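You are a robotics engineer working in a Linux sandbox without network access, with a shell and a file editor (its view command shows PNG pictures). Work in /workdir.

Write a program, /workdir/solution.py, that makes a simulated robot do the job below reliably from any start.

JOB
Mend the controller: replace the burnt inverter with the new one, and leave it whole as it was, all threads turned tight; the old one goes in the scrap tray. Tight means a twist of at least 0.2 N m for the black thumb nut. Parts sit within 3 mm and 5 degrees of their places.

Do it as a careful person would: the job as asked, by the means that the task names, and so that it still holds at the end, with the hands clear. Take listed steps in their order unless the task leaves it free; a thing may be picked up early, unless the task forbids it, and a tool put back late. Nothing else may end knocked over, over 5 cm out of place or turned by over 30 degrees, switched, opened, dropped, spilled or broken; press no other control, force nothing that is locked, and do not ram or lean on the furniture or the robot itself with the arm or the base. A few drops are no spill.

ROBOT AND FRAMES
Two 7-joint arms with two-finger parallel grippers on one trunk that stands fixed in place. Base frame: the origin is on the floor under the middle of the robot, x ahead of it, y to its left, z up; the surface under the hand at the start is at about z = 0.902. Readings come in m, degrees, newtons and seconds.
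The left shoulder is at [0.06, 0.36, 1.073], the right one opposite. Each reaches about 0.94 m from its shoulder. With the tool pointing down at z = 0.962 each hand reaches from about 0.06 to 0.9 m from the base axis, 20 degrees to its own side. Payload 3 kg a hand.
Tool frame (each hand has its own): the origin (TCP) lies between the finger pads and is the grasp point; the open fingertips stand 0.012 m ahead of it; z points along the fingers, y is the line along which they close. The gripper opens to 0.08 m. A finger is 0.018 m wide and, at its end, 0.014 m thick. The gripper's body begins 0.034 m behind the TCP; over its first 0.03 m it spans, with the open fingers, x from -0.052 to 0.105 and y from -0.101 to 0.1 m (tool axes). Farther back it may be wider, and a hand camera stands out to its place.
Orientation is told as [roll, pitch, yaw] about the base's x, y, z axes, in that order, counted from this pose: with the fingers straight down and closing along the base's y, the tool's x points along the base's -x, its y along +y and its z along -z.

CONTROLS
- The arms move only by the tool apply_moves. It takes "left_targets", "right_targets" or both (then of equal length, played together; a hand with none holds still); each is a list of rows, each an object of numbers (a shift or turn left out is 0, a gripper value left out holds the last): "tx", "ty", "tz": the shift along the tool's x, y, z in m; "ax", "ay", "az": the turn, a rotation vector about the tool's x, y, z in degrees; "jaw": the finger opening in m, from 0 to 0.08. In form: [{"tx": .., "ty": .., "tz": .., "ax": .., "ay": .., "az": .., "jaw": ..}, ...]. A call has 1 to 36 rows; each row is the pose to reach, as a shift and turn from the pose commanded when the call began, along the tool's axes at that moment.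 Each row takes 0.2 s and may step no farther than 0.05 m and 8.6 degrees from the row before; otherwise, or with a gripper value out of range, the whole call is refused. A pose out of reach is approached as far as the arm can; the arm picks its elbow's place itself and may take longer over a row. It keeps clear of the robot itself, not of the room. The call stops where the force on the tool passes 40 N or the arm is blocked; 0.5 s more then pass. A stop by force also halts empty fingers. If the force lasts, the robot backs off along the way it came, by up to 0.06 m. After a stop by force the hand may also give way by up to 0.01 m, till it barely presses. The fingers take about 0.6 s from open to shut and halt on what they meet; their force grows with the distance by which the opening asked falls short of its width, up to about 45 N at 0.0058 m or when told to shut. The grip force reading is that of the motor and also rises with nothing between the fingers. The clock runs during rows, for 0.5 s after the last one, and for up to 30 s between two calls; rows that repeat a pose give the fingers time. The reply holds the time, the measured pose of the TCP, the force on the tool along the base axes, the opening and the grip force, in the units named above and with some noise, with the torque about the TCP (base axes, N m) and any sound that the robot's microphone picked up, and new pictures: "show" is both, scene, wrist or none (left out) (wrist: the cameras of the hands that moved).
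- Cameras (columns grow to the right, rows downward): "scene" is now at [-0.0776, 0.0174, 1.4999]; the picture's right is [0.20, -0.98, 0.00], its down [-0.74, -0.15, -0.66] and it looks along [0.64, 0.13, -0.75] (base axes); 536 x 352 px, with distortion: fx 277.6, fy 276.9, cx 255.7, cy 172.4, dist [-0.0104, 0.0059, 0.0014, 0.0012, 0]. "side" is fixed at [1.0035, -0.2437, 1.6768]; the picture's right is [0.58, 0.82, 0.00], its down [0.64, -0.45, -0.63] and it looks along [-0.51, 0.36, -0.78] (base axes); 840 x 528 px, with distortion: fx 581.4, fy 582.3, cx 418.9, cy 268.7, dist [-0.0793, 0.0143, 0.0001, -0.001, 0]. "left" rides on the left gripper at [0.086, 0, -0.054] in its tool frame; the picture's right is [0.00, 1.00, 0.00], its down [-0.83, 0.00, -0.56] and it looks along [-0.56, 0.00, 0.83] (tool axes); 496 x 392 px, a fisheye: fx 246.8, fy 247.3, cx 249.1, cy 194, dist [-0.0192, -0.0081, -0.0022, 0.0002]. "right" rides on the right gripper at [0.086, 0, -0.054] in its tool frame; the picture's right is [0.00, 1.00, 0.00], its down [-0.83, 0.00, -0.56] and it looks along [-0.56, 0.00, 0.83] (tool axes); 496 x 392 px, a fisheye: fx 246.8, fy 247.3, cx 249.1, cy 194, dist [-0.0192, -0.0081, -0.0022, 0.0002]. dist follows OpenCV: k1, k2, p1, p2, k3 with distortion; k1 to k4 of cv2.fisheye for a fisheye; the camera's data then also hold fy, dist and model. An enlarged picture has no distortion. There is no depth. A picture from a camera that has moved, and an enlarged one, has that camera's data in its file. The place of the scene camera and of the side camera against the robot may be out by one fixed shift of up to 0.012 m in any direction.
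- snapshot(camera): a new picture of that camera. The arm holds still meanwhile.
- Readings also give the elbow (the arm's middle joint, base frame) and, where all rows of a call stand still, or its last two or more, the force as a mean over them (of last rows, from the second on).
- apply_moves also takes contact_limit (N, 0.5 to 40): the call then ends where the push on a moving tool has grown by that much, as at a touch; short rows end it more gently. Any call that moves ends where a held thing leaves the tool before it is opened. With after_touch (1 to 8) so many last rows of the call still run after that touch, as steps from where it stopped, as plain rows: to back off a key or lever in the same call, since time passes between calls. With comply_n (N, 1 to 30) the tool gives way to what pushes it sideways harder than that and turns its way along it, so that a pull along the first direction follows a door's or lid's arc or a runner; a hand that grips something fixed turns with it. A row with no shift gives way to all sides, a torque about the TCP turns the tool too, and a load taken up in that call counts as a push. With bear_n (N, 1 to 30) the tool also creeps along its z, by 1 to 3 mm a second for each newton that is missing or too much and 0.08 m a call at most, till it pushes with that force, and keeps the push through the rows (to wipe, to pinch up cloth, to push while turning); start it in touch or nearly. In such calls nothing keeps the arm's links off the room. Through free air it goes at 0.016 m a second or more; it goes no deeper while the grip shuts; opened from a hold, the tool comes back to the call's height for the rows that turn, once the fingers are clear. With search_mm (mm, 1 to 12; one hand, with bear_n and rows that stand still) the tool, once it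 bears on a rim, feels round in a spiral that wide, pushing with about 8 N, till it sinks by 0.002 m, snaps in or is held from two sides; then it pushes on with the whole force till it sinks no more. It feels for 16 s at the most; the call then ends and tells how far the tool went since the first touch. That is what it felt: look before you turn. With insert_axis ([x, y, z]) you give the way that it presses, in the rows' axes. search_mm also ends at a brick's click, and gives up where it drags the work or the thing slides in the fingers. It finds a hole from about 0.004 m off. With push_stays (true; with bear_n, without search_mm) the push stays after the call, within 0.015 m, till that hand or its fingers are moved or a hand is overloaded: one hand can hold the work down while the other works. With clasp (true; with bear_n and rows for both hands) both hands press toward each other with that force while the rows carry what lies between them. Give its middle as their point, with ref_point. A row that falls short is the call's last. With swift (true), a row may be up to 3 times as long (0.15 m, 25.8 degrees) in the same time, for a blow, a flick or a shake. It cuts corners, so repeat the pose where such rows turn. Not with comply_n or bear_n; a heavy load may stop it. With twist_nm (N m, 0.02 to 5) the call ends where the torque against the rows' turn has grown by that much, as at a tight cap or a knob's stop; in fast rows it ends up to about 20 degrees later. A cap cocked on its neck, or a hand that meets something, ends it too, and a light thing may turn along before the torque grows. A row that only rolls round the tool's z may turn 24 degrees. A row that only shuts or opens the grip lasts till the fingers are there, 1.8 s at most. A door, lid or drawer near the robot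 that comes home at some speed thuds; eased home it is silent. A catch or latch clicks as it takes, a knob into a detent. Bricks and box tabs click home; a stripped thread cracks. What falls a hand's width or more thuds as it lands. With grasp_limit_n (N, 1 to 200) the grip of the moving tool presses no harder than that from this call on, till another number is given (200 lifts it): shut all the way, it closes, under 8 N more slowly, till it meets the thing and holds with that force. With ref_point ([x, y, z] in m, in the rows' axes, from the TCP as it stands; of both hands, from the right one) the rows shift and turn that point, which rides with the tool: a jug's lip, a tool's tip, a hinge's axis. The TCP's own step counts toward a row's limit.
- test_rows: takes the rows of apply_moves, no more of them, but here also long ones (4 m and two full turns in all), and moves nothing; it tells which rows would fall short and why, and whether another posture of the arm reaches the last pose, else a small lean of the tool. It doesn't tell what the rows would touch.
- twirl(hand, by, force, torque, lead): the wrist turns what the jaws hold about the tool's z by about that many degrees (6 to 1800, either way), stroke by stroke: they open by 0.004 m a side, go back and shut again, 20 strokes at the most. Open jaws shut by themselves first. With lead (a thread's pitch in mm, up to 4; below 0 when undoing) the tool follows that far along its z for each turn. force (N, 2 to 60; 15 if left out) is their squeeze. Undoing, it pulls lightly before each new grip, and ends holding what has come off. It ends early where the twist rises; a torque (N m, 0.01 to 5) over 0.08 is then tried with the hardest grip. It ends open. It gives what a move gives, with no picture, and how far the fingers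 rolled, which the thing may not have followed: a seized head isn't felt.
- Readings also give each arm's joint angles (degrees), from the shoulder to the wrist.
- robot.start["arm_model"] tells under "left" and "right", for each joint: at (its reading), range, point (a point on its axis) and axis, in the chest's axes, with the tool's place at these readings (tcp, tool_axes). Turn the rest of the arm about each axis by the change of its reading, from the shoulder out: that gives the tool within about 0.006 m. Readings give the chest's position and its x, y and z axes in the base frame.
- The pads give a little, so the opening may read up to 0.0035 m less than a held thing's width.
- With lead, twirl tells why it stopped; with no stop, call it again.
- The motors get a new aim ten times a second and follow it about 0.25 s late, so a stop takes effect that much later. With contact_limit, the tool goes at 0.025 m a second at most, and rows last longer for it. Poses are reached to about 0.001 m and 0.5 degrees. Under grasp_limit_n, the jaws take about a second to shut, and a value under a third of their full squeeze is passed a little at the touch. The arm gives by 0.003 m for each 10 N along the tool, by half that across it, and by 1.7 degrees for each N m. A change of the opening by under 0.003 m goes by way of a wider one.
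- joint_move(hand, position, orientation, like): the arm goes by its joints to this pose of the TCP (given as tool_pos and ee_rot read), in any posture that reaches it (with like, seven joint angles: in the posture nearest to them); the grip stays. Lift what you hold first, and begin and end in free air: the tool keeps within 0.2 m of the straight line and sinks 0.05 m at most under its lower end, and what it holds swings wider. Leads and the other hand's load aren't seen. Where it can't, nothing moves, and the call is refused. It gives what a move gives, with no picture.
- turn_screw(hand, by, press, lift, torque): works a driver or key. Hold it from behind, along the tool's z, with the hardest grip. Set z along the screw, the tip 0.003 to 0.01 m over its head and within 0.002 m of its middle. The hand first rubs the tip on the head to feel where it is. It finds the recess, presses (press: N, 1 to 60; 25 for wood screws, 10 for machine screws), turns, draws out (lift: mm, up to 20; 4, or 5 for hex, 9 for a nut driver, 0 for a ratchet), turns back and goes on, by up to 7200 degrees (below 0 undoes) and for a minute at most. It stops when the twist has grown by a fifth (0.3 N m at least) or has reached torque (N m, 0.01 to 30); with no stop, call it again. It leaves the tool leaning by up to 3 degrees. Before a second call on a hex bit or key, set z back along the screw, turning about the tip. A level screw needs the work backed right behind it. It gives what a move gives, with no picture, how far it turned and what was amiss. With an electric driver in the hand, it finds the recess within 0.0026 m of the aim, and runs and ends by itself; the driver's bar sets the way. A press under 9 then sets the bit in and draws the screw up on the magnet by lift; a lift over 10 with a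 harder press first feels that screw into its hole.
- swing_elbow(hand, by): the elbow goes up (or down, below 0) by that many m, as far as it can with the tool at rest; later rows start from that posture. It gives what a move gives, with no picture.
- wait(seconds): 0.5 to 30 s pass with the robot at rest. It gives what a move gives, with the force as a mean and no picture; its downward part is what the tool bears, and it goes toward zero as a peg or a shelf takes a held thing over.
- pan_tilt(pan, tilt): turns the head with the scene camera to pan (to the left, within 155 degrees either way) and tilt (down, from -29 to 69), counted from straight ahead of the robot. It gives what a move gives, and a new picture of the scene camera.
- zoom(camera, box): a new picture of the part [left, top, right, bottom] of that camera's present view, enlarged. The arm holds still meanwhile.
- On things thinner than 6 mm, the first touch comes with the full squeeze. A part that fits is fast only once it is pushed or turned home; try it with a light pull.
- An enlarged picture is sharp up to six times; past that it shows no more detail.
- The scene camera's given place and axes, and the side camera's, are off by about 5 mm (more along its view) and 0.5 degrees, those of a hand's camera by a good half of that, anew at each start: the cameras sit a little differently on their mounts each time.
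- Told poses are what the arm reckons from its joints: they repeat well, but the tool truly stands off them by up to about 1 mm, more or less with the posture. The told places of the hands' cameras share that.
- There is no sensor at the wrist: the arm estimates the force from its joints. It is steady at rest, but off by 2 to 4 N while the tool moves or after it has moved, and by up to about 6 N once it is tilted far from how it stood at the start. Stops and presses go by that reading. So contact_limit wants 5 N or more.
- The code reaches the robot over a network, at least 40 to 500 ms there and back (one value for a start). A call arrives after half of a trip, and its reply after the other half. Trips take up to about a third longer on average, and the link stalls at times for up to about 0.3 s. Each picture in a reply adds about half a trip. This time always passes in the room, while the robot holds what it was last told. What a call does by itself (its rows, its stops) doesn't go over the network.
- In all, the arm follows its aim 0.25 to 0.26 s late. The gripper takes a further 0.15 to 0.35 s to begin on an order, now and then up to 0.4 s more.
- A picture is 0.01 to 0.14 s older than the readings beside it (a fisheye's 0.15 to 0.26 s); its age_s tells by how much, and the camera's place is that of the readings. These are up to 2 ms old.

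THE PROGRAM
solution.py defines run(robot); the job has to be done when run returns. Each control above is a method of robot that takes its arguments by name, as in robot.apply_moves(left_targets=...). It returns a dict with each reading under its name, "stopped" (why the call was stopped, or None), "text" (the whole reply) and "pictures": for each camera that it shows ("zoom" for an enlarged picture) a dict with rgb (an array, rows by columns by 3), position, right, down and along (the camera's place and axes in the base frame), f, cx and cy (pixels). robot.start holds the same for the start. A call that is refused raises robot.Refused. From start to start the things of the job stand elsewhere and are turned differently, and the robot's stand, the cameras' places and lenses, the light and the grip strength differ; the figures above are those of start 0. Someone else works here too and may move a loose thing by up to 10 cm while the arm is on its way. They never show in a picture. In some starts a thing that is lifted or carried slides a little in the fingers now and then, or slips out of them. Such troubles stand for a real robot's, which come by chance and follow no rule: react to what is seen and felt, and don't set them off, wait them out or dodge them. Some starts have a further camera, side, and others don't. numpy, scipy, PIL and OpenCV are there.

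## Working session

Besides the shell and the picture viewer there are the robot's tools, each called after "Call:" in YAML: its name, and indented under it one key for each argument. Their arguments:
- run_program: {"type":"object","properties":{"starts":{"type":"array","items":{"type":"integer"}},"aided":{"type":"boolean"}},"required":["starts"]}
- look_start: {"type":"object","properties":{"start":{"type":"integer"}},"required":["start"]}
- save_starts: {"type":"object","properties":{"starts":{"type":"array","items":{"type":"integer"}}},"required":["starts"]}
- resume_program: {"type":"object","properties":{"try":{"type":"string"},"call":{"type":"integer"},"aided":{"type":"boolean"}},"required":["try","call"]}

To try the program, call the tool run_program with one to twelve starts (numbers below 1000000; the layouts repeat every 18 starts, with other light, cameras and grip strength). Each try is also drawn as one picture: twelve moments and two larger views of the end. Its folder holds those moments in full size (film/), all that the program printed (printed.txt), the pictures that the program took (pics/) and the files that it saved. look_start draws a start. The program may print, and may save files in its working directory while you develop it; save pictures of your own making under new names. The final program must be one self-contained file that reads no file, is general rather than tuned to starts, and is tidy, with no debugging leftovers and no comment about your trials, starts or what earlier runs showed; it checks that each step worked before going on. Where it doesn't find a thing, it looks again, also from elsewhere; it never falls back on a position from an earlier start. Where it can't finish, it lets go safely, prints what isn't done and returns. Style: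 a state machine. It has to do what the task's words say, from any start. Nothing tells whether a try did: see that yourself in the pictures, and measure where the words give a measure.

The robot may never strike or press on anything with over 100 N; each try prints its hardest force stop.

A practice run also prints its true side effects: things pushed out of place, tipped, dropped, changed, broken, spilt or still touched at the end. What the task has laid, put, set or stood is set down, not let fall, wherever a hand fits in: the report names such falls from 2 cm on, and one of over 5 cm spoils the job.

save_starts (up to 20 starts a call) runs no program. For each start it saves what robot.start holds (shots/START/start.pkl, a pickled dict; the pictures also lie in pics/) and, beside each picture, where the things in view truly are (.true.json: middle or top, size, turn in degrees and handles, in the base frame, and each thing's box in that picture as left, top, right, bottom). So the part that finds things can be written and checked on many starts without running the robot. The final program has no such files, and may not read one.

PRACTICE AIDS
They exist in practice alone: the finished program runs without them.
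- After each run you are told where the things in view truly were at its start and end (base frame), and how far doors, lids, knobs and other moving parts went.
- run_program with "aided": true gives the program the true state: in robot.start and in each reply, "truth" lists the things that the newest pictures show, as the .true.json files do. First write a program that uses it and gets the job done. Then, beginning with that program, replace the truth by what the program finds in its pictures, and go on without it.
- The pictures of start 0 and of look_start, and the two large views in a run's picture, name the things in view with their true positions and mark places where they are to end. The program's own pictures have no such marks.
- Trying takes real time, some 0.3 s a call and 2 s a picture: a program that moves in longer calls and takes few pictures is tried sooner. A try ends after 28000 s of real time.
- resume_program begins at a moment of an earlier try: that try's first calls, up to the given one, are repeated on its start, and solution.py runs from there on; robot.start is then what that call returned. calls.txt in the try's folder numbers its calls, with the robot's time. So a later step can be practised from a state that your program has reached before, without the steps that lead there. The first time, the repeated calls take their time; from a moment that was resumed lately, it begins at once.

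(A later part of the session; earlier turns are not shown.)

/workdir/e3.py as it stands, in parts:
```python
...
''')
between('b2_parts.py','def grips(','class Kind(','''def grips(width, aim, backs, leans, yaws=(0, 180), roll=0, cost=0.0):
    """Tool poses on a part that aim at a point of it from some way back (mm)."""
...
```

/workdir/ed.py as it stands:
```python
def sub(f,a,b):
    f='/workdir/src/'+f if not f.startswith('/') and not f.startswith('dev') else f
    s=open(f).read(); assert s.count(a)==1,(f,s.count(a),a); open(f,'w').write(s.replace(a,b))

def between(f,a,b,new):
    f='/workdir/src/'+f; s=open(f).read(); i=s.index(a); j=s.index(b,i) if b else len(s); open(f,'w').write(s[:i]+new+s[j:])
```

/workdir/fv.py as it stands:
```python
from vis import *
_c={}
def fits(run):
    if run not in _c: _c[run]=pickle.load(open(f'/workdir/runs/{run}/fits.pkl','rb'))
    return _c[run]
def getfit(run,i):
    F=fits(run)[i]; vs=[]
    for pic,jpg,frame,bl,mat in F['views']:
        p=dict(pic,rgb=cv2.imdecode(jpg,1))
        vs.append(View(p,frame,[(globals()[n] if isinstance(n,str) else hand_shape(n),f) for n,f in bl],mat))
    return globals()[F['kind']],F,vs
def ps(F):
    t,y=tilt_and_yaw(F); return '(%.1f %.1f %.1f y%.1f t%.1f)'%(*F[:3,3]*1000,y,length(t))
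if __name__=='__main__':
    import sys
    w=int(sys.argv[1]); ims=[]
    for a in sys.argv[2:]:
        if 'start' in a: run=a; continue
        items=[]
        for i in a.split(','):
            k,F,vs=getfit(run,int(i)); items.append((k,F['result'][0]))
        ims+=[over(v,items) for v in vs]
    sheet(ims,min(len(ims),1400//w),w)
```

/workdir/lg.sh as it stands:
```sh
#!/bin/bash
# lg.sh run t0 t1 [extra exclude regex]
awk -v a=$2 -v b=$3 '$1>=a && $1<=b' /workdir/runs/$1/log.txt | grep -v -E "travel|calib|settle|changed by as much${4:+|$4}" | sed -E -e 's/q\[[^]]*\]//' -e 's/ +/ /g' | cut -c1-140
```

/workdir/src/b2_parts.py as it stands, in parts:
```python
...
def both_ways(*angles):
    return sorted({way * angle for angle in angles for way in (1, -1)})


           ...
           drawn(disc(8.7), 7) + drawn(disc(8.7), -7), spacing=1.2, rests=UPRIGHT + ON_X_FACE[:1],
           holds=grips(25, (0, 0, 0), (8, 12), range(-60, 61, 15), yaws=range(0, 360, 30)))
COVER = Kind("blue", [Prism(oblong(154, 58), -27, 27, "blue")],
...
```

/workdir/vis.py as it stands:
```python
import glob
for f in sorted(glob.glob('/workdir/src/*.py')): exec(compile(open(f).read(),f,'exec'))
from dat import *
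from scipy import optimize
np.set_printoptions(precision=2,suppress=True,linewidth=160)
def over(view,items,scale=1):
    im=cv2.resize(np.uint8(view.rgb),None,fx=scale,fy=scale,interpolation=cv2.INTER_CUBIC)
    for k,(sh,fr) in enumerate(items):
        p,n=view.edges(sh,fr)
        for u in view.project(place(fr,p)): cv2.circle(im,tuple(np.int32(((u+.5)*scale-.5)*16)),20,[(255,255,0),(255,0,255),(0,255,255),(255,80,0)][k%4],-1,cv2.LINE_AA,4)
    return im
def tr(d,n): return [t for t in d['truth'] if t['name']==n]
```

```bash
cd /workdir && python - <<'E'
from ed import *
sub('b2_parts.py','for way in (1, -1)})','for way in (1, -1)}, key=abs)')
sub('b2_parts.py','range(-60, 61, 15), yaws','both_ways(0, 15, 30, 45, 60), yaws')
E
f(){ ./lg.sh $1 $2 $3 "$4" | cut -c1-125; echo; }; f 022_start20 590 792 "TRAY|HOLDER|NUT|COVER|BASE|BURNT|elbow|let_go|n1 v"; f 022_start34 600 720 "TRAY|HOLDER|NUT|COVER|BASE|BURNT|elbow|let_go|n1 v"; f 022_start23 846 900 "TRAY|HOLDER|COVER|elbow|let_go|n1 v"; f 022_start18 960 1075 "TRAY|HOLDER|COVER|elbow|n1 v"
```

```text
 613.4 fit#66 MODULE n7 v2 (822.2 -0.4 922.5 y155.0 t0.0) like 0.00 err [ 0.16 1.6 -0.48] yaw -25.0 tilt 0
 613.4 fit#68 MODULE n7 v2 (635.0 12.5 942.9 y100.9 t0.0) like 0.23 err [-2.98 -9.54 -6.1 ] yaw -79.0 tilt 0
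 613.4 STATE put the burnt inverter in the scrap tray cpu 70
 613.4 STATE plug the new inverter in cpu 70
 662.1 fit#90 MODULE n7 v2 (635.1 22.0 931.3 y100.6 t5.2) like 0.32 err [ -2.88 -0.03 -17.72] yaw -79.0 tilt 0
 662.1 label same True
 668.1 fit#92 MODULE n7 v2 (642.8 20.8 923.8 y100.6 t5.2) like 0.40 err [ 4.83 -1.18 -25.2 ] yaw -79.0 tilt 0
 668.1 label same True
 673.8 fit#94 MODULE n7 v2 (644.6 23.5 922.6 y101.1 t4.2) like 0.33 err [ 6.62 1.49 -26.36] yaw -79.0 tilt 0
 673.8 label same True
 686.0 lower l (641.0 23.1 945.1 y-79.1 t3.8) w51.0 F[-0.1 1.5 0.5]
 692.5 ## plug the new inverter in: the fingers did not close on the new inverter
 717.4 fit#99 MODULE n7 v2 (632.2 28.9 922.9 y101.5 t3.7) like 0.21 err [ -7.84 6.95 -26.06] yaw -79.0 tilt 0
 717.4 fit#101 MODULE n7 v2 (634.1 3.5 944.8 y100.7 t0.0) like 0.18 err [ -5.89 -18.53 -4.18] yaw -79.0 tilt 0
 717.4 fit#109 MODULE n54 v2 (639.7 23.3 946.7 y99.5 t0.0) like 0.55 err [-0.27 1.29 -2.27] yaw -79.0 tilt 0
 717.4 fit#111 MODULE n54 v2 (642.2 15.8 955.1 y100.6 t0.0) like 0.34 err [ 2.17 -6.25 6.07] yaw -79.0 tilt 0
 717.4 fit#113 MODULE n54 v2 (821.1 -5.9 909.1 y73.8 t90.0) like 0.13 err [ -0.93 -3.93 -13.89] yaw -25.0 tilt 0
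 756.5 fit#115 MODULE n7 v2 (634.4 25.8 920.0 y107.7 t3.7) like 0.27 err [ -5.62 3.8 -28.99] yaw -79.0 tilt 0
 756.5 STATE plug the new inverter in cpu 94
 769.0 fit#117 MODULE n7 v2 (641.5 22.3 929.1 y99.9 t3.7) like 0.38 err [ 1.52 0.34 -19.92] yaw -79.0 tilt 0
 769.0 label same True
 781.0 lower l (641.0 22.1 953.0 y-80.1 t8.1) w51.0 F[1.3 1.5 0.2]
 783.0 seize l (641.5 22.2 956.2 y-79.7 t7.7) w37.8 F[1.7 2.3 3.3]
 790.9 ## plug the new inverter in: the controller is not where it was

 601.1 ## INJECT new inverter (590.1 10.8 1033.9 y-60.3 t0.3)
 602.8 >> heard: thud
 604.0 ## plug the new inverter in: the new inverter slipped out of the fingers
 627.8 fit#77 MODULE n7 v2 (850.7 87.5 923.2 y-61.4 t0.0) like 0.01 err [193.67 -67.52 -25.83] yaw -109.0 tilt 0
 627.8 fit#79 MODULE n7 v2 (651.8 122.6 947.8 y71.2 t0.0) like 0.14 err [ -5.22 -32.41 -1.24] yaw -109.0 tilt 0
 627.8 fit#87 MODULE n54 v2 (620.6 25.7 918.1 y118.5 t90.0) like 0.48 err [ 0.6 0.74 -2.88] yaw 119.0 tilt 90
 627.8 STATE plug the new inverter in cpu 75
 671.5 fit#89 MODULE n7 v2 (619.2 25.3 919.7 y-61.1 t90.0) like 0.55 err [-0.81 0.26 -1.33] yaw 119.0 tilt 90
 696.6 lower l (620.3 25.1 937.1 y-151.1 t14.6) w28.5 F[-1.5 0.4 1.6]
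 701.6 seize l (621.0 26.3 937.2 y-151.1 t15.1) w15.4 F[-0.7 -0.1 1.5]
 706.8 fit#91 MODULE n6 v1 (-5.9 0.2 15.6 y89.6 t77.0) like 0.74 
 706.8 load True [-5.87 0.18 15.57] (739.3 79.4 1030.7 y-30.0 t88.1) err [ 0.31 -0.63 -0.25] yaw 150.0 tilt 90
 712.6 lower l (740.9 82.3 945.0 y-120.2 t13.1) w15.4 F[ 0. -1.1 1.2]
 715.0 touch True l (741.3 82.4 937.9 y-120.2 t13.1) w15.4 F[-0.2 1.1 1.2] dz 4.6

 846.3 ## INJECT thumb nut (617.3 86.2 1051.7 y81.7 t0.1)
 849.9 ## do the nuts up tight: the thumb nut slipped out of the fingers
 874.1 fit#101 NUT n7 v2 (594.2 276.3 907.2 y87.9 t0.0) like 0.01 err [-22.81 190.28 -79.75] yaw 141.0 tilt 0
 874.1 fit#103 NUT n7 v2 (598.9 132.9 985.1 y128.4 t0.0) like 0.04 err [-18.1 46.86 -1.89] yaw 141.0 tilt 0
 874.1 fit#105 NUT n7 v2 (786.6 188.6 906.3 y163.5 t0.0) like 0.34 err [ 0.63 -1.39 -2.73] yaw 69.0 tilt 180
 874.1 fit#109 NUT n18 v2 (989.7 -113.2 906.9 y86.1 t0.0) like 0.21 err [ 203.69 -303.18 -2.12] yaw 69.0 tilt 180
 874.1 STATE do the nuts up tight cpu 88
 896.4 fit#111 NUT n7 v0 (991.0 -108.5 913.7 y89.7 t35.0) like 0.00 err [ 205.02 -298.52 4.68] yaw 69.0 tilt 180
 896.4 ## do the nuts up tight: the thumb nut is not where it was

 961.1 ## INJECT thumb nut (593.7 -9.4 1015.8 y23.1 t0.4)
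 964.0 ## do the nuts up tight: the thumb nut slipped out of the fingers
 966.9 let_go r (594.2 -10.5 1041.5 y82.7 t0.3) w12.9 F[-0.1 -1.1 0. ]
 986.7 fit#117 NUT n7 v2 (629.8 -222.9 906.1 y10.8 t0.0) like 0.01 err [ 36.83 -213.93 -80.9 ] yaw 143.0 tilt 180
 986.7 fit#119 NUT n7 v2 (592.6 -6.3 981.6 y83.7 t0.0) like 0.42 err [-0.38 2.7 -5.45] yaw 143.0 tilt 180
 986.7 STATE do the nuts up tight cpu 100
1002.4 fit#124 NUT n7 v2 (593.4 -9.6 982.5 y84.1 t0.0) like 0.49 err [ 0.38 -0.61 -4.53] yaw 143.0 tilt 180
1008.7 lower r (593.5 -10.1 992.7 y-155.9 t0.1) w40.6 F[-0.8 -1.1 5.4]
1013.4 stop: stopped in row 1 (right hand): the force on the tool passed its limit at 40 N (the reading
1013.4 ## do the nuts up tight: stopped in row 1 (right hand): the force on the tool passed its limit at 40 N (the readings a
1015.9 let_go r (593.5 -9.3 1023.1 y-155.6 t0.1) w49.2 F[ 0.5 -0.2 1.3]
1036.3 fit#127 NUT n7 v2 (593.0 -7.0 981.3 y84.9 t0.0) like 0.49 err [ 0.04 2.04 -5.74] yaw 144.0 tilt 180
1036.3 STATE do the nuts up tight cpu 105
1050.9 fit#132 NUT n7 v2 (593.5 -9.9 982.8 y84.1 t0.0) like 0.65 err [ 0.52 -0.91 -4.19] yaw 144.0 tilt 180
1057.4 ## do the nuts up tight: the right hand met something on its way down
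1060.3 let_go r (593.6 -9.8 1023.1 y-156.0 t0.3) w54.1 F[0.3 0.4 0.6]
```

```bash
cd /workdir && grep -E "NUT" runs/022_start18/log.txt | grep -E "tilt 180" | sed -E 's/ +/ /g' | cut -c1-120 | head -20; grep -E "load|touch" runs/022_start18/log.txt | tail -5 | cut -c1-150
```

```text
 348.4 fit#37 NUT n7 v2 (579.1 2.3 982.0 y96.4 t0.0) like 0.04 err [-43.88 240.33 73. ] yaw 130.0 tilt 180
 348.4 fit#38 NUT n1 v2 (579.4 2.0 982.1 y98.5 t2.8) like 0.04 err [-43.64 240.03 73.15] yaw 130.0 tilt 180
 348.4 fit#41 NUT n18 v2 (623.3 -237.4 903.4 y12.5 t0.0) like 0.44 err [ 0.3 0.58 -5.6 ] yaw 130.0 tilt 180
 348.4 fit#42 NUT n1 v2 (624.4 -236.2 903.2 y11.5 t16.7) like 0.37 err [ 1.35 1.77 -5.84] yaw 130.0 tilt 180
 569.9 fit#68 NUT n7 v2 (623.5 -237.3 903.2 y10.9 t0.0) like 0.44 err [ 0.49 0.68 -5.79] yaw 130.0 tilt 180
 569.9 fit#69 NUT n1 v2 (623.8 -237.0 903.1 y7.8 t3.7) like 0.44 err [ 0.82 0.98 -5.86] yaw 130.0 tilt 180
 934.6 fit#112 NUT n7 v2 (623.8 -238.5 905.0 y10.0 t0.0) like 0.44 err [ 0.83 -0.55 -4.05] yaw 130.0 tilt 180
 934.6 fit#113 NUT n1 v2 (623.9 -238.6 905.1 y9.7 t0.7) like 0.43 err [ 0.87 -0.55 -3.94] yaw 130.0 tilt 180
 986.7 fit#117 NUT n7 v2 (629.8 -222.9 906.1 y10.8 t0.0) like 0.01 err [ 36.83 -213.93 -80.9 ] yaw 143.0 tilt 180
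 986.7 fit#118 NUT n1 v2 (630.0 -223.2 906.0 y10.2 t2.6) like 0.01 err [ 37. -214.21 -81.02] yaw 143.0 tilt 180
 986.7 fit#119 NUT n7 v2 (592.6 -6.3 981.6 y83.7 t0.0) like 0.42 err [-0.38 2.7 -5.45] yaw 143.0 tilt 180
 986.7 fit#120 NUT n1 v2 (592.5 -6.2 981.5 y84.0 t0.6) like 0.46 err [-0.48 2.8 -5.45] yaw 143.0 tilt 180
1002.4 fit#124 NUT n7 v2 (593.4 -9.6 982.5 y84.1 t0.0) like 0.49 err [ 0.38 -0.61 -4.53] yaw 143.0 tilt 180
1002.4 fit#125 NUT n1 v2 (593.4 -9.7 982.6 y84.3 t1.3) like 0.49 err [ 0.41 -0.74 -4.44] yaw 143.0 tilt 180
1036.3 fit#127 NUT n7 v2 (593.0 -7.0 981.3 y84.9 t0.0) like 0.49 err [ 0.04 2.04 -5.74] yaw 144.0 tilt 180
1036.3 fit#128 NUT n1 v2 (593.0 -7.0 981.3 y83.1 t0.5) like 0.51 err [-0.05 1.99 -5.75] yaw 144.0 tilt 180
1050.9 fit#132 NUT n7 v2 (593.5 -9.9 982.8 y84.1 t0.0) like 0.65 err [ 0.52 -0.91 -4.19] yaw 144.0 tilt 180
1050.9 fit#133 NUT n1 v2 (593.5 -9.9 982.8 y84.1 t0.0) like 0.65 err [ 0.52 -0.91 -4.19] yaw 144.0 tilt 180
1080.7 fit#135 NUT n7 v2 (593.0 -6.5 981.3 y86.8 t0.0) like 0.50 err [-0.03 2.48 -5.65] yaw 144.0 tilt 180
1080.7 fit#136 NUT n1 v2 (593.0 -6.5 981.3 y86.8 t0.0) like 0.50 err [-0.03 2.48 -5.65] yaw 144.0 tilt 180
 704.6   touch True r (602.0 49.1 973.7 y82.9 t14.2) q[ 10  26  28 104  -2  43 -47] w57.8 F[1.9 0.8 2.2] dz 4.9
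 742.4   load True [-0.01  0.03  7.91] (608.5 109.0 1018.9 y53.7 t0.8) err [ 0.45  1.01 -0.11] yaw 84.0 tilt 0
 745.5   load True [-0.42  0.06  8.15] (608.6 108.2 1009.3 y53.2 t0.6) err [ 0.6   0.23 -0.75] yaw 83.0 tilt 1
 752.7   touch True l (607.9 109.9 1002.3 y-68.7 t0.6) q[ -4  15  30 112  -8  55 -39] w24.1 F[ 0.3 -0.7 -2. ] dz 3.7
 958.6   load True [-0.43 -0.01  6.09] (593.9 -8.7 1020.7 y23.6 t0.2) err [ 0.89 -0.66 -0.29] yaw 144.0 tilt 180
```

```bash
cd /workdir && python fv.py 340 022_start18 112 116 132 41 && grep -E "fit#11[4-6] " runs/022_start18/log.txt | cut -c1-100
```

```text
 956.6    fit#114 COVER n7 v2 (601.9 49.8 952.5 y83.1 t0.0) like 0.62 err [ 0.89 -0.23 -0.49] yaw -9
 958.6    fit#115 NUT n6 v1 (-0.4 -0.0 6.1 y-6.3 t179.8) like 0.36 
 986.7    fit#116 COVER n7 v2 (600.8 49.0 948.0 y83.3 t0.0) like 0.57 err [-0.21 -1.   -5.01] yaw -9
```

View /workdir/v/m.png

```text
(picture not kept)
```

```bash
cd /workdir
awk '$1>=715 && $1<=800' runs/022_start34/log.txt | grep -v -E "calib|fit#" | cut -c1-150 | head -20; ls runs/022_start34/film
```

```text
 715.0    stop: stopped in row 9 (left hand): the force on the tool changed by as much as was asked; the c
 715.0   touch True l (741.3 82.4 937.9 y-120.2 t13.1) q[ 38  42 -18  79  -2  59 -95] w15.4 F[-0.2  1.1  1.2] dz 4.6
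 719.0   let_go l (739.2 78.7 1025.1 y-120.2 t13.1) q[ 38  37 -17  74  -3  69 -95] w28.5 F[-1.1  1.5 -0.4]
 750.6   travel l (706.6 21.6 1044.9 y-119.8 t15.1) q[ 43  37 -16  72  -6  73 -89] w28.5 F[-0.1  0.5  0.1]
 752.5   travel l (741.9 82.6 1025.1 y-119.8 t15.0) q[ 37  38 -17  74  -5  69 -94] w28.5 F[-0.3  0.6  1. ]
 783.9   travel l (737.7 76.6 1025.8 y-120.3 t15.0) q[ 38  37 -18  74  -5  69 -94] w28.5 F[-0.5  0.6 -0.1]
 789.0   lower l (741.5 82.7 933.8 y-120.2 t15.3) q[ 39  42 -18  80  -4  58 -93] w28.5 F[0.4 0.1 1.1]
 792.7   settle [-0.05  0.64  0.82] 0.4
 794.0   seize l (740.6 82.6 934.8 y-120.2 t15.3) q[ 39  42 -18  80  -4  58 -93] w15.7 F[ 0.5  0.1 -0.1]
 799.2   travel l (722.4 30.9 1044.5 y-150.0 t15.0) q[  39   32  -13   80   -7   60 -119] w15.7 F[-0.6  0.5  1.2]
 799.2   load True [-6.25  0.02 12.88] (720.1 29.4 1030.4 y-60.2 t88.5) err [ 0.12 -0.55 -0.56] yaw 120.0 tilt 90
00_0s.png
01_39s.png
02_77s.png
03_119s.png
04_169s.png
05_237s.png
06_341s.png
07_469s.png
08_666s.png
09_790s.png
10_927s.png
11_1072s.png
```

```bash
cd /workdir && ls && wc -l src/*.py && cat build.sh
```

```text
build.sh
cal0.py
cal1.py
cal2.py
cal3.py
cal4.py
cal5.py
col.py
dat.py
dev.py
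devtail.py
e1.py
e2.py
e3.py
e4.py
ed.py
fv.py
inj.py
lg.sh
lib0.py
lk.py
mock.py
mont.py
pics
probe.py
refit.py
runs
shots
solution.py
src
src_020
src_021
start0
summ.py
t1.py
t2.py
t3.py
t4.py
t5.py
t6.py
t7.py
t8.py
t_find.py
v
vis.py
  101 src/a_geom.py
   72 src/b1_shape.py
   98 src/b2_parts.py
  189 src/c1_see.py
  163 src/c2_bench.py
  317 src/d_arm.py
  226 src/e_work.py
  446 src/f_job.py
 1612 total
#!/bin/bash
# build.sh [final] [extra files]
cd /workdir
if [ "$1" = final ]; then cat src/*.py > solution.py; else cat src/*.py devtail.py "$@" > solution.py; fi
python -c "import ast;ast.parse(open('solution.py').read())" && wc -l solution.py
```

```bash
cd /workdir && cat src/a_geom.py src/b1_shape.py src/b2_parts.py
```

```text
"""Replaces the burnt inverter of the motor controller.

The job is a state machine (class Job). Things are found in the hand cameras' pictures by
fitting simple solid models; hand poses are chosen by reach and by clearance.
Lengths are in metres, angles in degrees, and poses are 4 x 4 matrices.
"""
import collections
import contextlib
import functools
import itertools

import cv2
import numpy as np
from scipy import ndimage
from scipy.spatial import distance
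from scipy.spatial.transform import Rotation

MM = 0.001
UP = np.array([0.0, 0.0, 1.0])


class Trouble(Exception):
    """A step did not work; the state machine looks again and retries."""


# ---------------------------------------------------------------- geometry

def pose(at=(0, 0, 0), turn=(0, 0, 0)):
    """Pose from a position and a rotation vector."""
    result = np.eye(4)
    result[:3, :3] = cv2.Rodrigues(np.radians(np.asarray(turn, float)))[0]
    result[:3, 3] = at
    return result


def level(at, yaw):
    return pose(at, (0, 0, yaw))


def inverse(frame):
    result = np.eye(4)
    result[:3, :3] = frame[:3, :3].T
    result[:3, 3] = -frame[:3, 3] @ frame[:3, :3]
    return result


def place(frame, points):
    return np.asarray(points, float) @ frame[:3, :3].T + frame[:3, 3]


def shifted(frame, by):
    result = frame.copy()
    result[:3, 3] += by
    return result


def turn_of(frame):
    return Rotation.from_matrix(frame[:3, :3]).as_rotvec(degrees=True)


def heading(vector):
    return np.degrees(np.arctan2(vector[1], vector[0]))


def wrap(angle, period=360):
    return (angle + period / 2) % period - period / 2


def length(vector):
    return np.linalg.norm(vector, axis=-1)


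def unit(vector):
    return vector / max(length(vector), 1e-9)


def apart(one, other):
    """Level distance between two poses."""
    return length(one[:2, 3] - other[:2, 3])


def angle_between(one, other):
    return np.degrees(np.arccos(np.clip((np.sum(one[:3, :3] * other[:3, :3]) - 1) / 2, -1, 1)))


HALF_TURN = pose(turn=(0, 0, 180))
FINGERS_DOWN = pose(turn=(0, 180, 0))


def tool_pose(at, yaw, lean=0):
    """Fingers down, camera looking toward yaw; a positive lean raises the camera's side."""
    return level(at, yaw) @ pose(turn=(0, lean, 0)) @ FINGERS_DOWN


def tilt_and_yaw(frame):
    """Splits a turn into a yaw followed by a tilt about a level axis."""
    axis = np.cross(UP, frame[:3, 2])
    tilt = unit(axis) * np.degrees(np.arctan2(length(axis), frame[2, 2]))
    return tilt, heading((pose(turn=-tilt) @ frame)[:3, 0])


# ---------------------------------------------------------------- solid models

class Prism:
    """A convex upright prism, given in millimetres."""

    def __init__(self, outline, low, high, colour=None, edges=True, smooth=False):
        outline, low, high = np.array(outline) * MM, low * MM, high * MM
        self.colour = colour
        rings = [np.column_stack([outline, np.full(len(outline), z)]) for z in (low, high)]
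        self.corners = np.vstack(rings)
        sides = np.cross(np.roll(rings[0], -1, axis=0) - rings[0], UP)
        self.normals = np.vstack([sides / length(sides)[:, None], UP, -UP])
        self.offsets = (self.normals @ self.corners.T).max(axis=1, keepdims=True)
        self.lines = loop(rings[0]) + loop(rings[1]) + ([] if smooth else list(zip(*rings))) if edges else []
        ends = zip(self.corners.min(axis=0), self.corners.max(axis=0))
        grid = np.array(list(itertools.product(
            *(np.linspace(a, b, int((b - a) / (5 * MM)) + 3) for a, b in ends))))
        depth = self.distance(grid)
        self.skin = np.vstack([self.corners, grid[(depth < 1e-6) & (depth > -2 * MM)]])

    def distance(self, points):
        return (self.normals @ points.T - self.offsets).max(axis=0)

    def hides(self, eye, points, grown):
        room = self.offsets + grown - self.normals @ eye[:, None]
        rate = self.normals @ (points - eye).T + 1e-12
        enter = np.where(rate < 0, room / rate, 0).max(axis=0)
        leave = np.where(rate > 0, room / rate, np.inf).min(axis=0)
        return (0 < enter) & (enter < np.minimum(leave, 1))


def loop(points):
    return list(zip(points, np.roll(points, -1, axis=0)))


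def oblong(size_x, size_y, x=0, y=0):
    return np.array([(1, 1), (-1, 1), (-1, -1), (1, -1)]) * (size_x / 2, size_y / 2) + (x, y)


def disc(diameter, x=0, sides=16):
    angles = 2 * np.pi * np.arange(sides) / sides
    return diameter / 2 * np.column_stack([np.cos(angles), np.sin(angles)]) + (x, 0)


def drawn(outline, z):
    """The lines of an outline that is painted on, or cut into, a level face."""
    return loop(np.column_stack([outline, np.full(len(outline), z)]) * MM)


class Shape:
    """Prisms, and points spread along their edges and along further lines."""

    def __init__(self, prisms, lines=(), spacing=2):
        self.prisms = prisms
        self.corners = np.vstack([prism.corners for prism in prisms])
        self.skin = np.vstack([prism.skin for prism in prisms])
        points, tangents = [], []
        for start, end in itertools.chain(lines, *(prism.lines for prism in prisms)):
            count = max(1, round(length(end - start) / (spacing * MM)))
            points += [start + (end - start) * (step + 0.5) / count for step in range(count)]
            tangents += [(end - start) / length(end - start)] * count
        self.points, self.tangents = np.array(points), np.array(tangents)

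    def distance(self, frame, points):
        points = place(inverse(frame), points)
        return np.min([prism.distance(points) for prism in self.prisms], axis=0)

    def hides(self, frame, eye, points, grown, but=None):
        eye, points = place(inverse(frame), eye), place(inverse(frame), points)
        return np.any([prism.hides(eye, points, grown) & (prism is not but) for prism in self.prisms], axis=0)


# ---------------------------------------------------------------- the parts and the hand

Grip = collections.namedtuple("Grip", "frame width cost")
UPRIGHT, UPSIDE_DOWN = [(0, 0, 0)], [(180, 0, 0)]
ON_X_FACE, ON_Y_FACE = [(0, 90, 0), (0, -90, 0)], [(90, 0, 0), (-90, 0, 0)]


def grips(width, aim, backs, leans, yaws=(0, 180), roll=0, cost=0.0):
    """Tool poses on a part that aim at a point of it from some way back (mm)."""
    point = pose(np.multiply(aim, MM), (roll, 0, 0))
    return [Grip(point @ tool_pose((0, 0, 0), yaw, lean) @ pose(-UP * back * MM), width * MM,
                 cost + abs(lean) / 60 + abs(back - backs[0]) / 5)
            for back, lean, yaw in itertools.product(backs, leans, yaws)]


def both_ways(*angles):
    return sorted({way * angle for angle in angles for way in (1, -1)}, key=abs)


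class Kind(Shape):
    """A kind of thing: its shape, its telling colour, the ways it can lie and be gripped."""

    def __init__(self, colour, prisms, lines=(), spacing=2, rests=UPRIGHT, holds=(), likeness=0.25):
        super().__init__(prisms, lines, spacing)
        self.colour, self.grips, self.likeness = colour, holds, likeness
        self.rests = [pose(turn=turn) for turn in rests]
        self.radius = length(self.corners).max()

    def hang(self, frame):
        """How far the lowest corner lies under the origin."""
        return -(self.corners @ frame[2, :3]).min()

    def resting(self, rest, on, yaw):
        return level(on + UP * self.hang(rest), yaw) @ rest


def module_kind(body, top):
    faces = [5.16 * fin + face for fin in np.arange(-2.5, 3) for face in (-0.77, 0.77)] + [-17.45, 17.45]
    lines = [np.array([(x, y, 3), (x, y, 18)]) * MM for x in (-8, 8) for y in faces]
    lines += [np.array([(x, -17, 19.3), (x, 17, 19.3)]) * MM for x in (-8, 8)] + drawn(oblong(13, 34), 21)
    return Kind(body, [Prism(oblong(6.3, 28.1), -19.9, -12.2, "brown"),
                       Prism(oblong(4, 26), -21, -19.9, edges=False),
                       Prism(oblong(15.8, 37.5), -12.2, 1.5, body),
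                       Prism(oblong(16, 37.6), 1.5, 20.9, top)], lines,
                rests=UPRIGHT + ON_X_FACE + ON_Y_FACE + UPSIDE_DOWN,
                holds=grips(38, (0, 0, 11), (8, 12), range(-130, 131, 10))
                + grips(38, (0, 0, 3), (12, 15), both_ways(30, 40, 50, 60))
                + grips(38, (0, 0, -2), (12, 15), both_ways(120, 135, 150, 180), cost=1)
                + grips(16, (0, 0, 6), (14, 18), range(-135, 136, 15), yaws=(90, -90), cost=3)
                + grips(42, (0, 0, 0), (12, 15), both_ways(45, 60, 75, 90, 105, 120, 135), roll=90, cost=3))


STUD_X, STUD_TOP, SOCKET_X = 60, 96, 20
SOCKETS = [pose(np.array([end * SOCKET_X, 0, 47]) * MM) for end in (1, -1)]
MODULE, BURNT = module_kind("green", None), module_kind("brown", "brown")
NUT = Kind("black", [Prism(disc(26, sides=12), -7, 7, "black", smooth=True)],
           drawn(disc(8.7), 7) + drawn(disc(8.7), -7), spacing=1.2, rests=UPRIGHT + ON_X_FACE[:1],
           holds=grips(25, (0, 0, 0), (8, 12), both_ways(0, 15, 30, 45, 60), yaws=range(0, 360, 30)))
COVER = Kind("blue", [Prism(oblong(154, 58), -27, 27, "blue")],
             [line for x in range(-28, 29, 7) for line in drawn(oblong(2.4, 36, x), 27.2)]
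             + drawn(disc(11, STUD_X), 27) + drawn(disc(11, -STUD_X), 27), spacing=4,
             holds=grips(58, (0, 0, 21), (0,), both_ways(0, 7, 14)))
STUD = Kind("black", [Prism(disc(6), -2, 0, edges=False)], drawn(disc(6, sides=32), 0))
BASE = Kind("green", [Prism(oblong(170, 84), 0, 24, edges=False), Prism(oblong(100, 48), 24, 25.6, "green")]
            + [prism for end in (1, -1) for prism in (
                Prism(oblong(16, 40, end * SOCKET_X), 25.6, 35),
                Prism(disc(10, end * 41), 25.6, 41, edges=False),
                Prism(disc(8, end * STUD_X), 24, STUD_TOP, edges=False))],
            drawn(oblong(170, 84), 24)
            + [line for end in (1, -1) for line in drawn(disc(6, end * STUD_X), STUD_TOP)
               + drawn(oblong(8.6, 30.6, end * SOCKET_X), 35)], spacing=3)
TRAY = Kind("red", [Prism(oblong(120, 100), -17, -13, "red", edges=False)]
            + [Prism(wall, -13, 18, "red", edges=False) for end in (1, -1)
               for wall in (oblong(5, 110, x=end * 62.5), oblong(130, 5, y=end * 52.5))],
            drawn(oblong(130, 110), 18), spacing=4, likeness=0.15)
HOLDER = Kind("black", [Prism(oblong(60, 70), -7, 7, "black")], spacing=3)


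@functools.lru_cache(maxsize=None)
def hand_shape(opening):
    """The gripper with its camera, in tool axes, for an opening in whole millimetres."""
    blocks = [(oblong(38, 204), -50, -34), (oblong(56, 210), -108, -50), (oblong(28, 36, -41), -84, -46),
              (oblong(44, 44, 96), -90, -46), (oblong(70, 30, 60), -105, -75),
              (disc(92), -260, -108), (oblong(50, 56, 0, 68), -150, -108)]
    for side in (1, -1):
        blocks += [(oblong(20, thick, 0, side * (opening / 2 + out)), low, high)
                   for thick, out, low, high in ((13, 6.5, -7, 11), (13, 13, -15, -7), (18, 20, -34, -15))]
    return Shape([Prism(*block, edges=False) for block in blocks])


def finger_shape(opening):
    """The edges of both fingertips that face the hand's camera."""
    lines = np.array([[(10.5, 8.1, -6.2), (10.4, 8.1, 7.0)], [(10.6, 12.8, -6.0), (10.6, 12.7, 7.2)],
                      [(9.8, 1.0, 9.0), (9.8, 12.5, 9.0)], [(9.9, 6.7, -6.7), (-7.2, 6.6, -6.8)],
                      [(-6.3, 1.0, -6.4), (-6.3, 6.0, -6.5)]]) * MM + (0, opening / 2, 0)
    return Shape(hand_shape(0).prisms[:1], [*lines, *lines * (1, -1, 1)], spacing=1)
```

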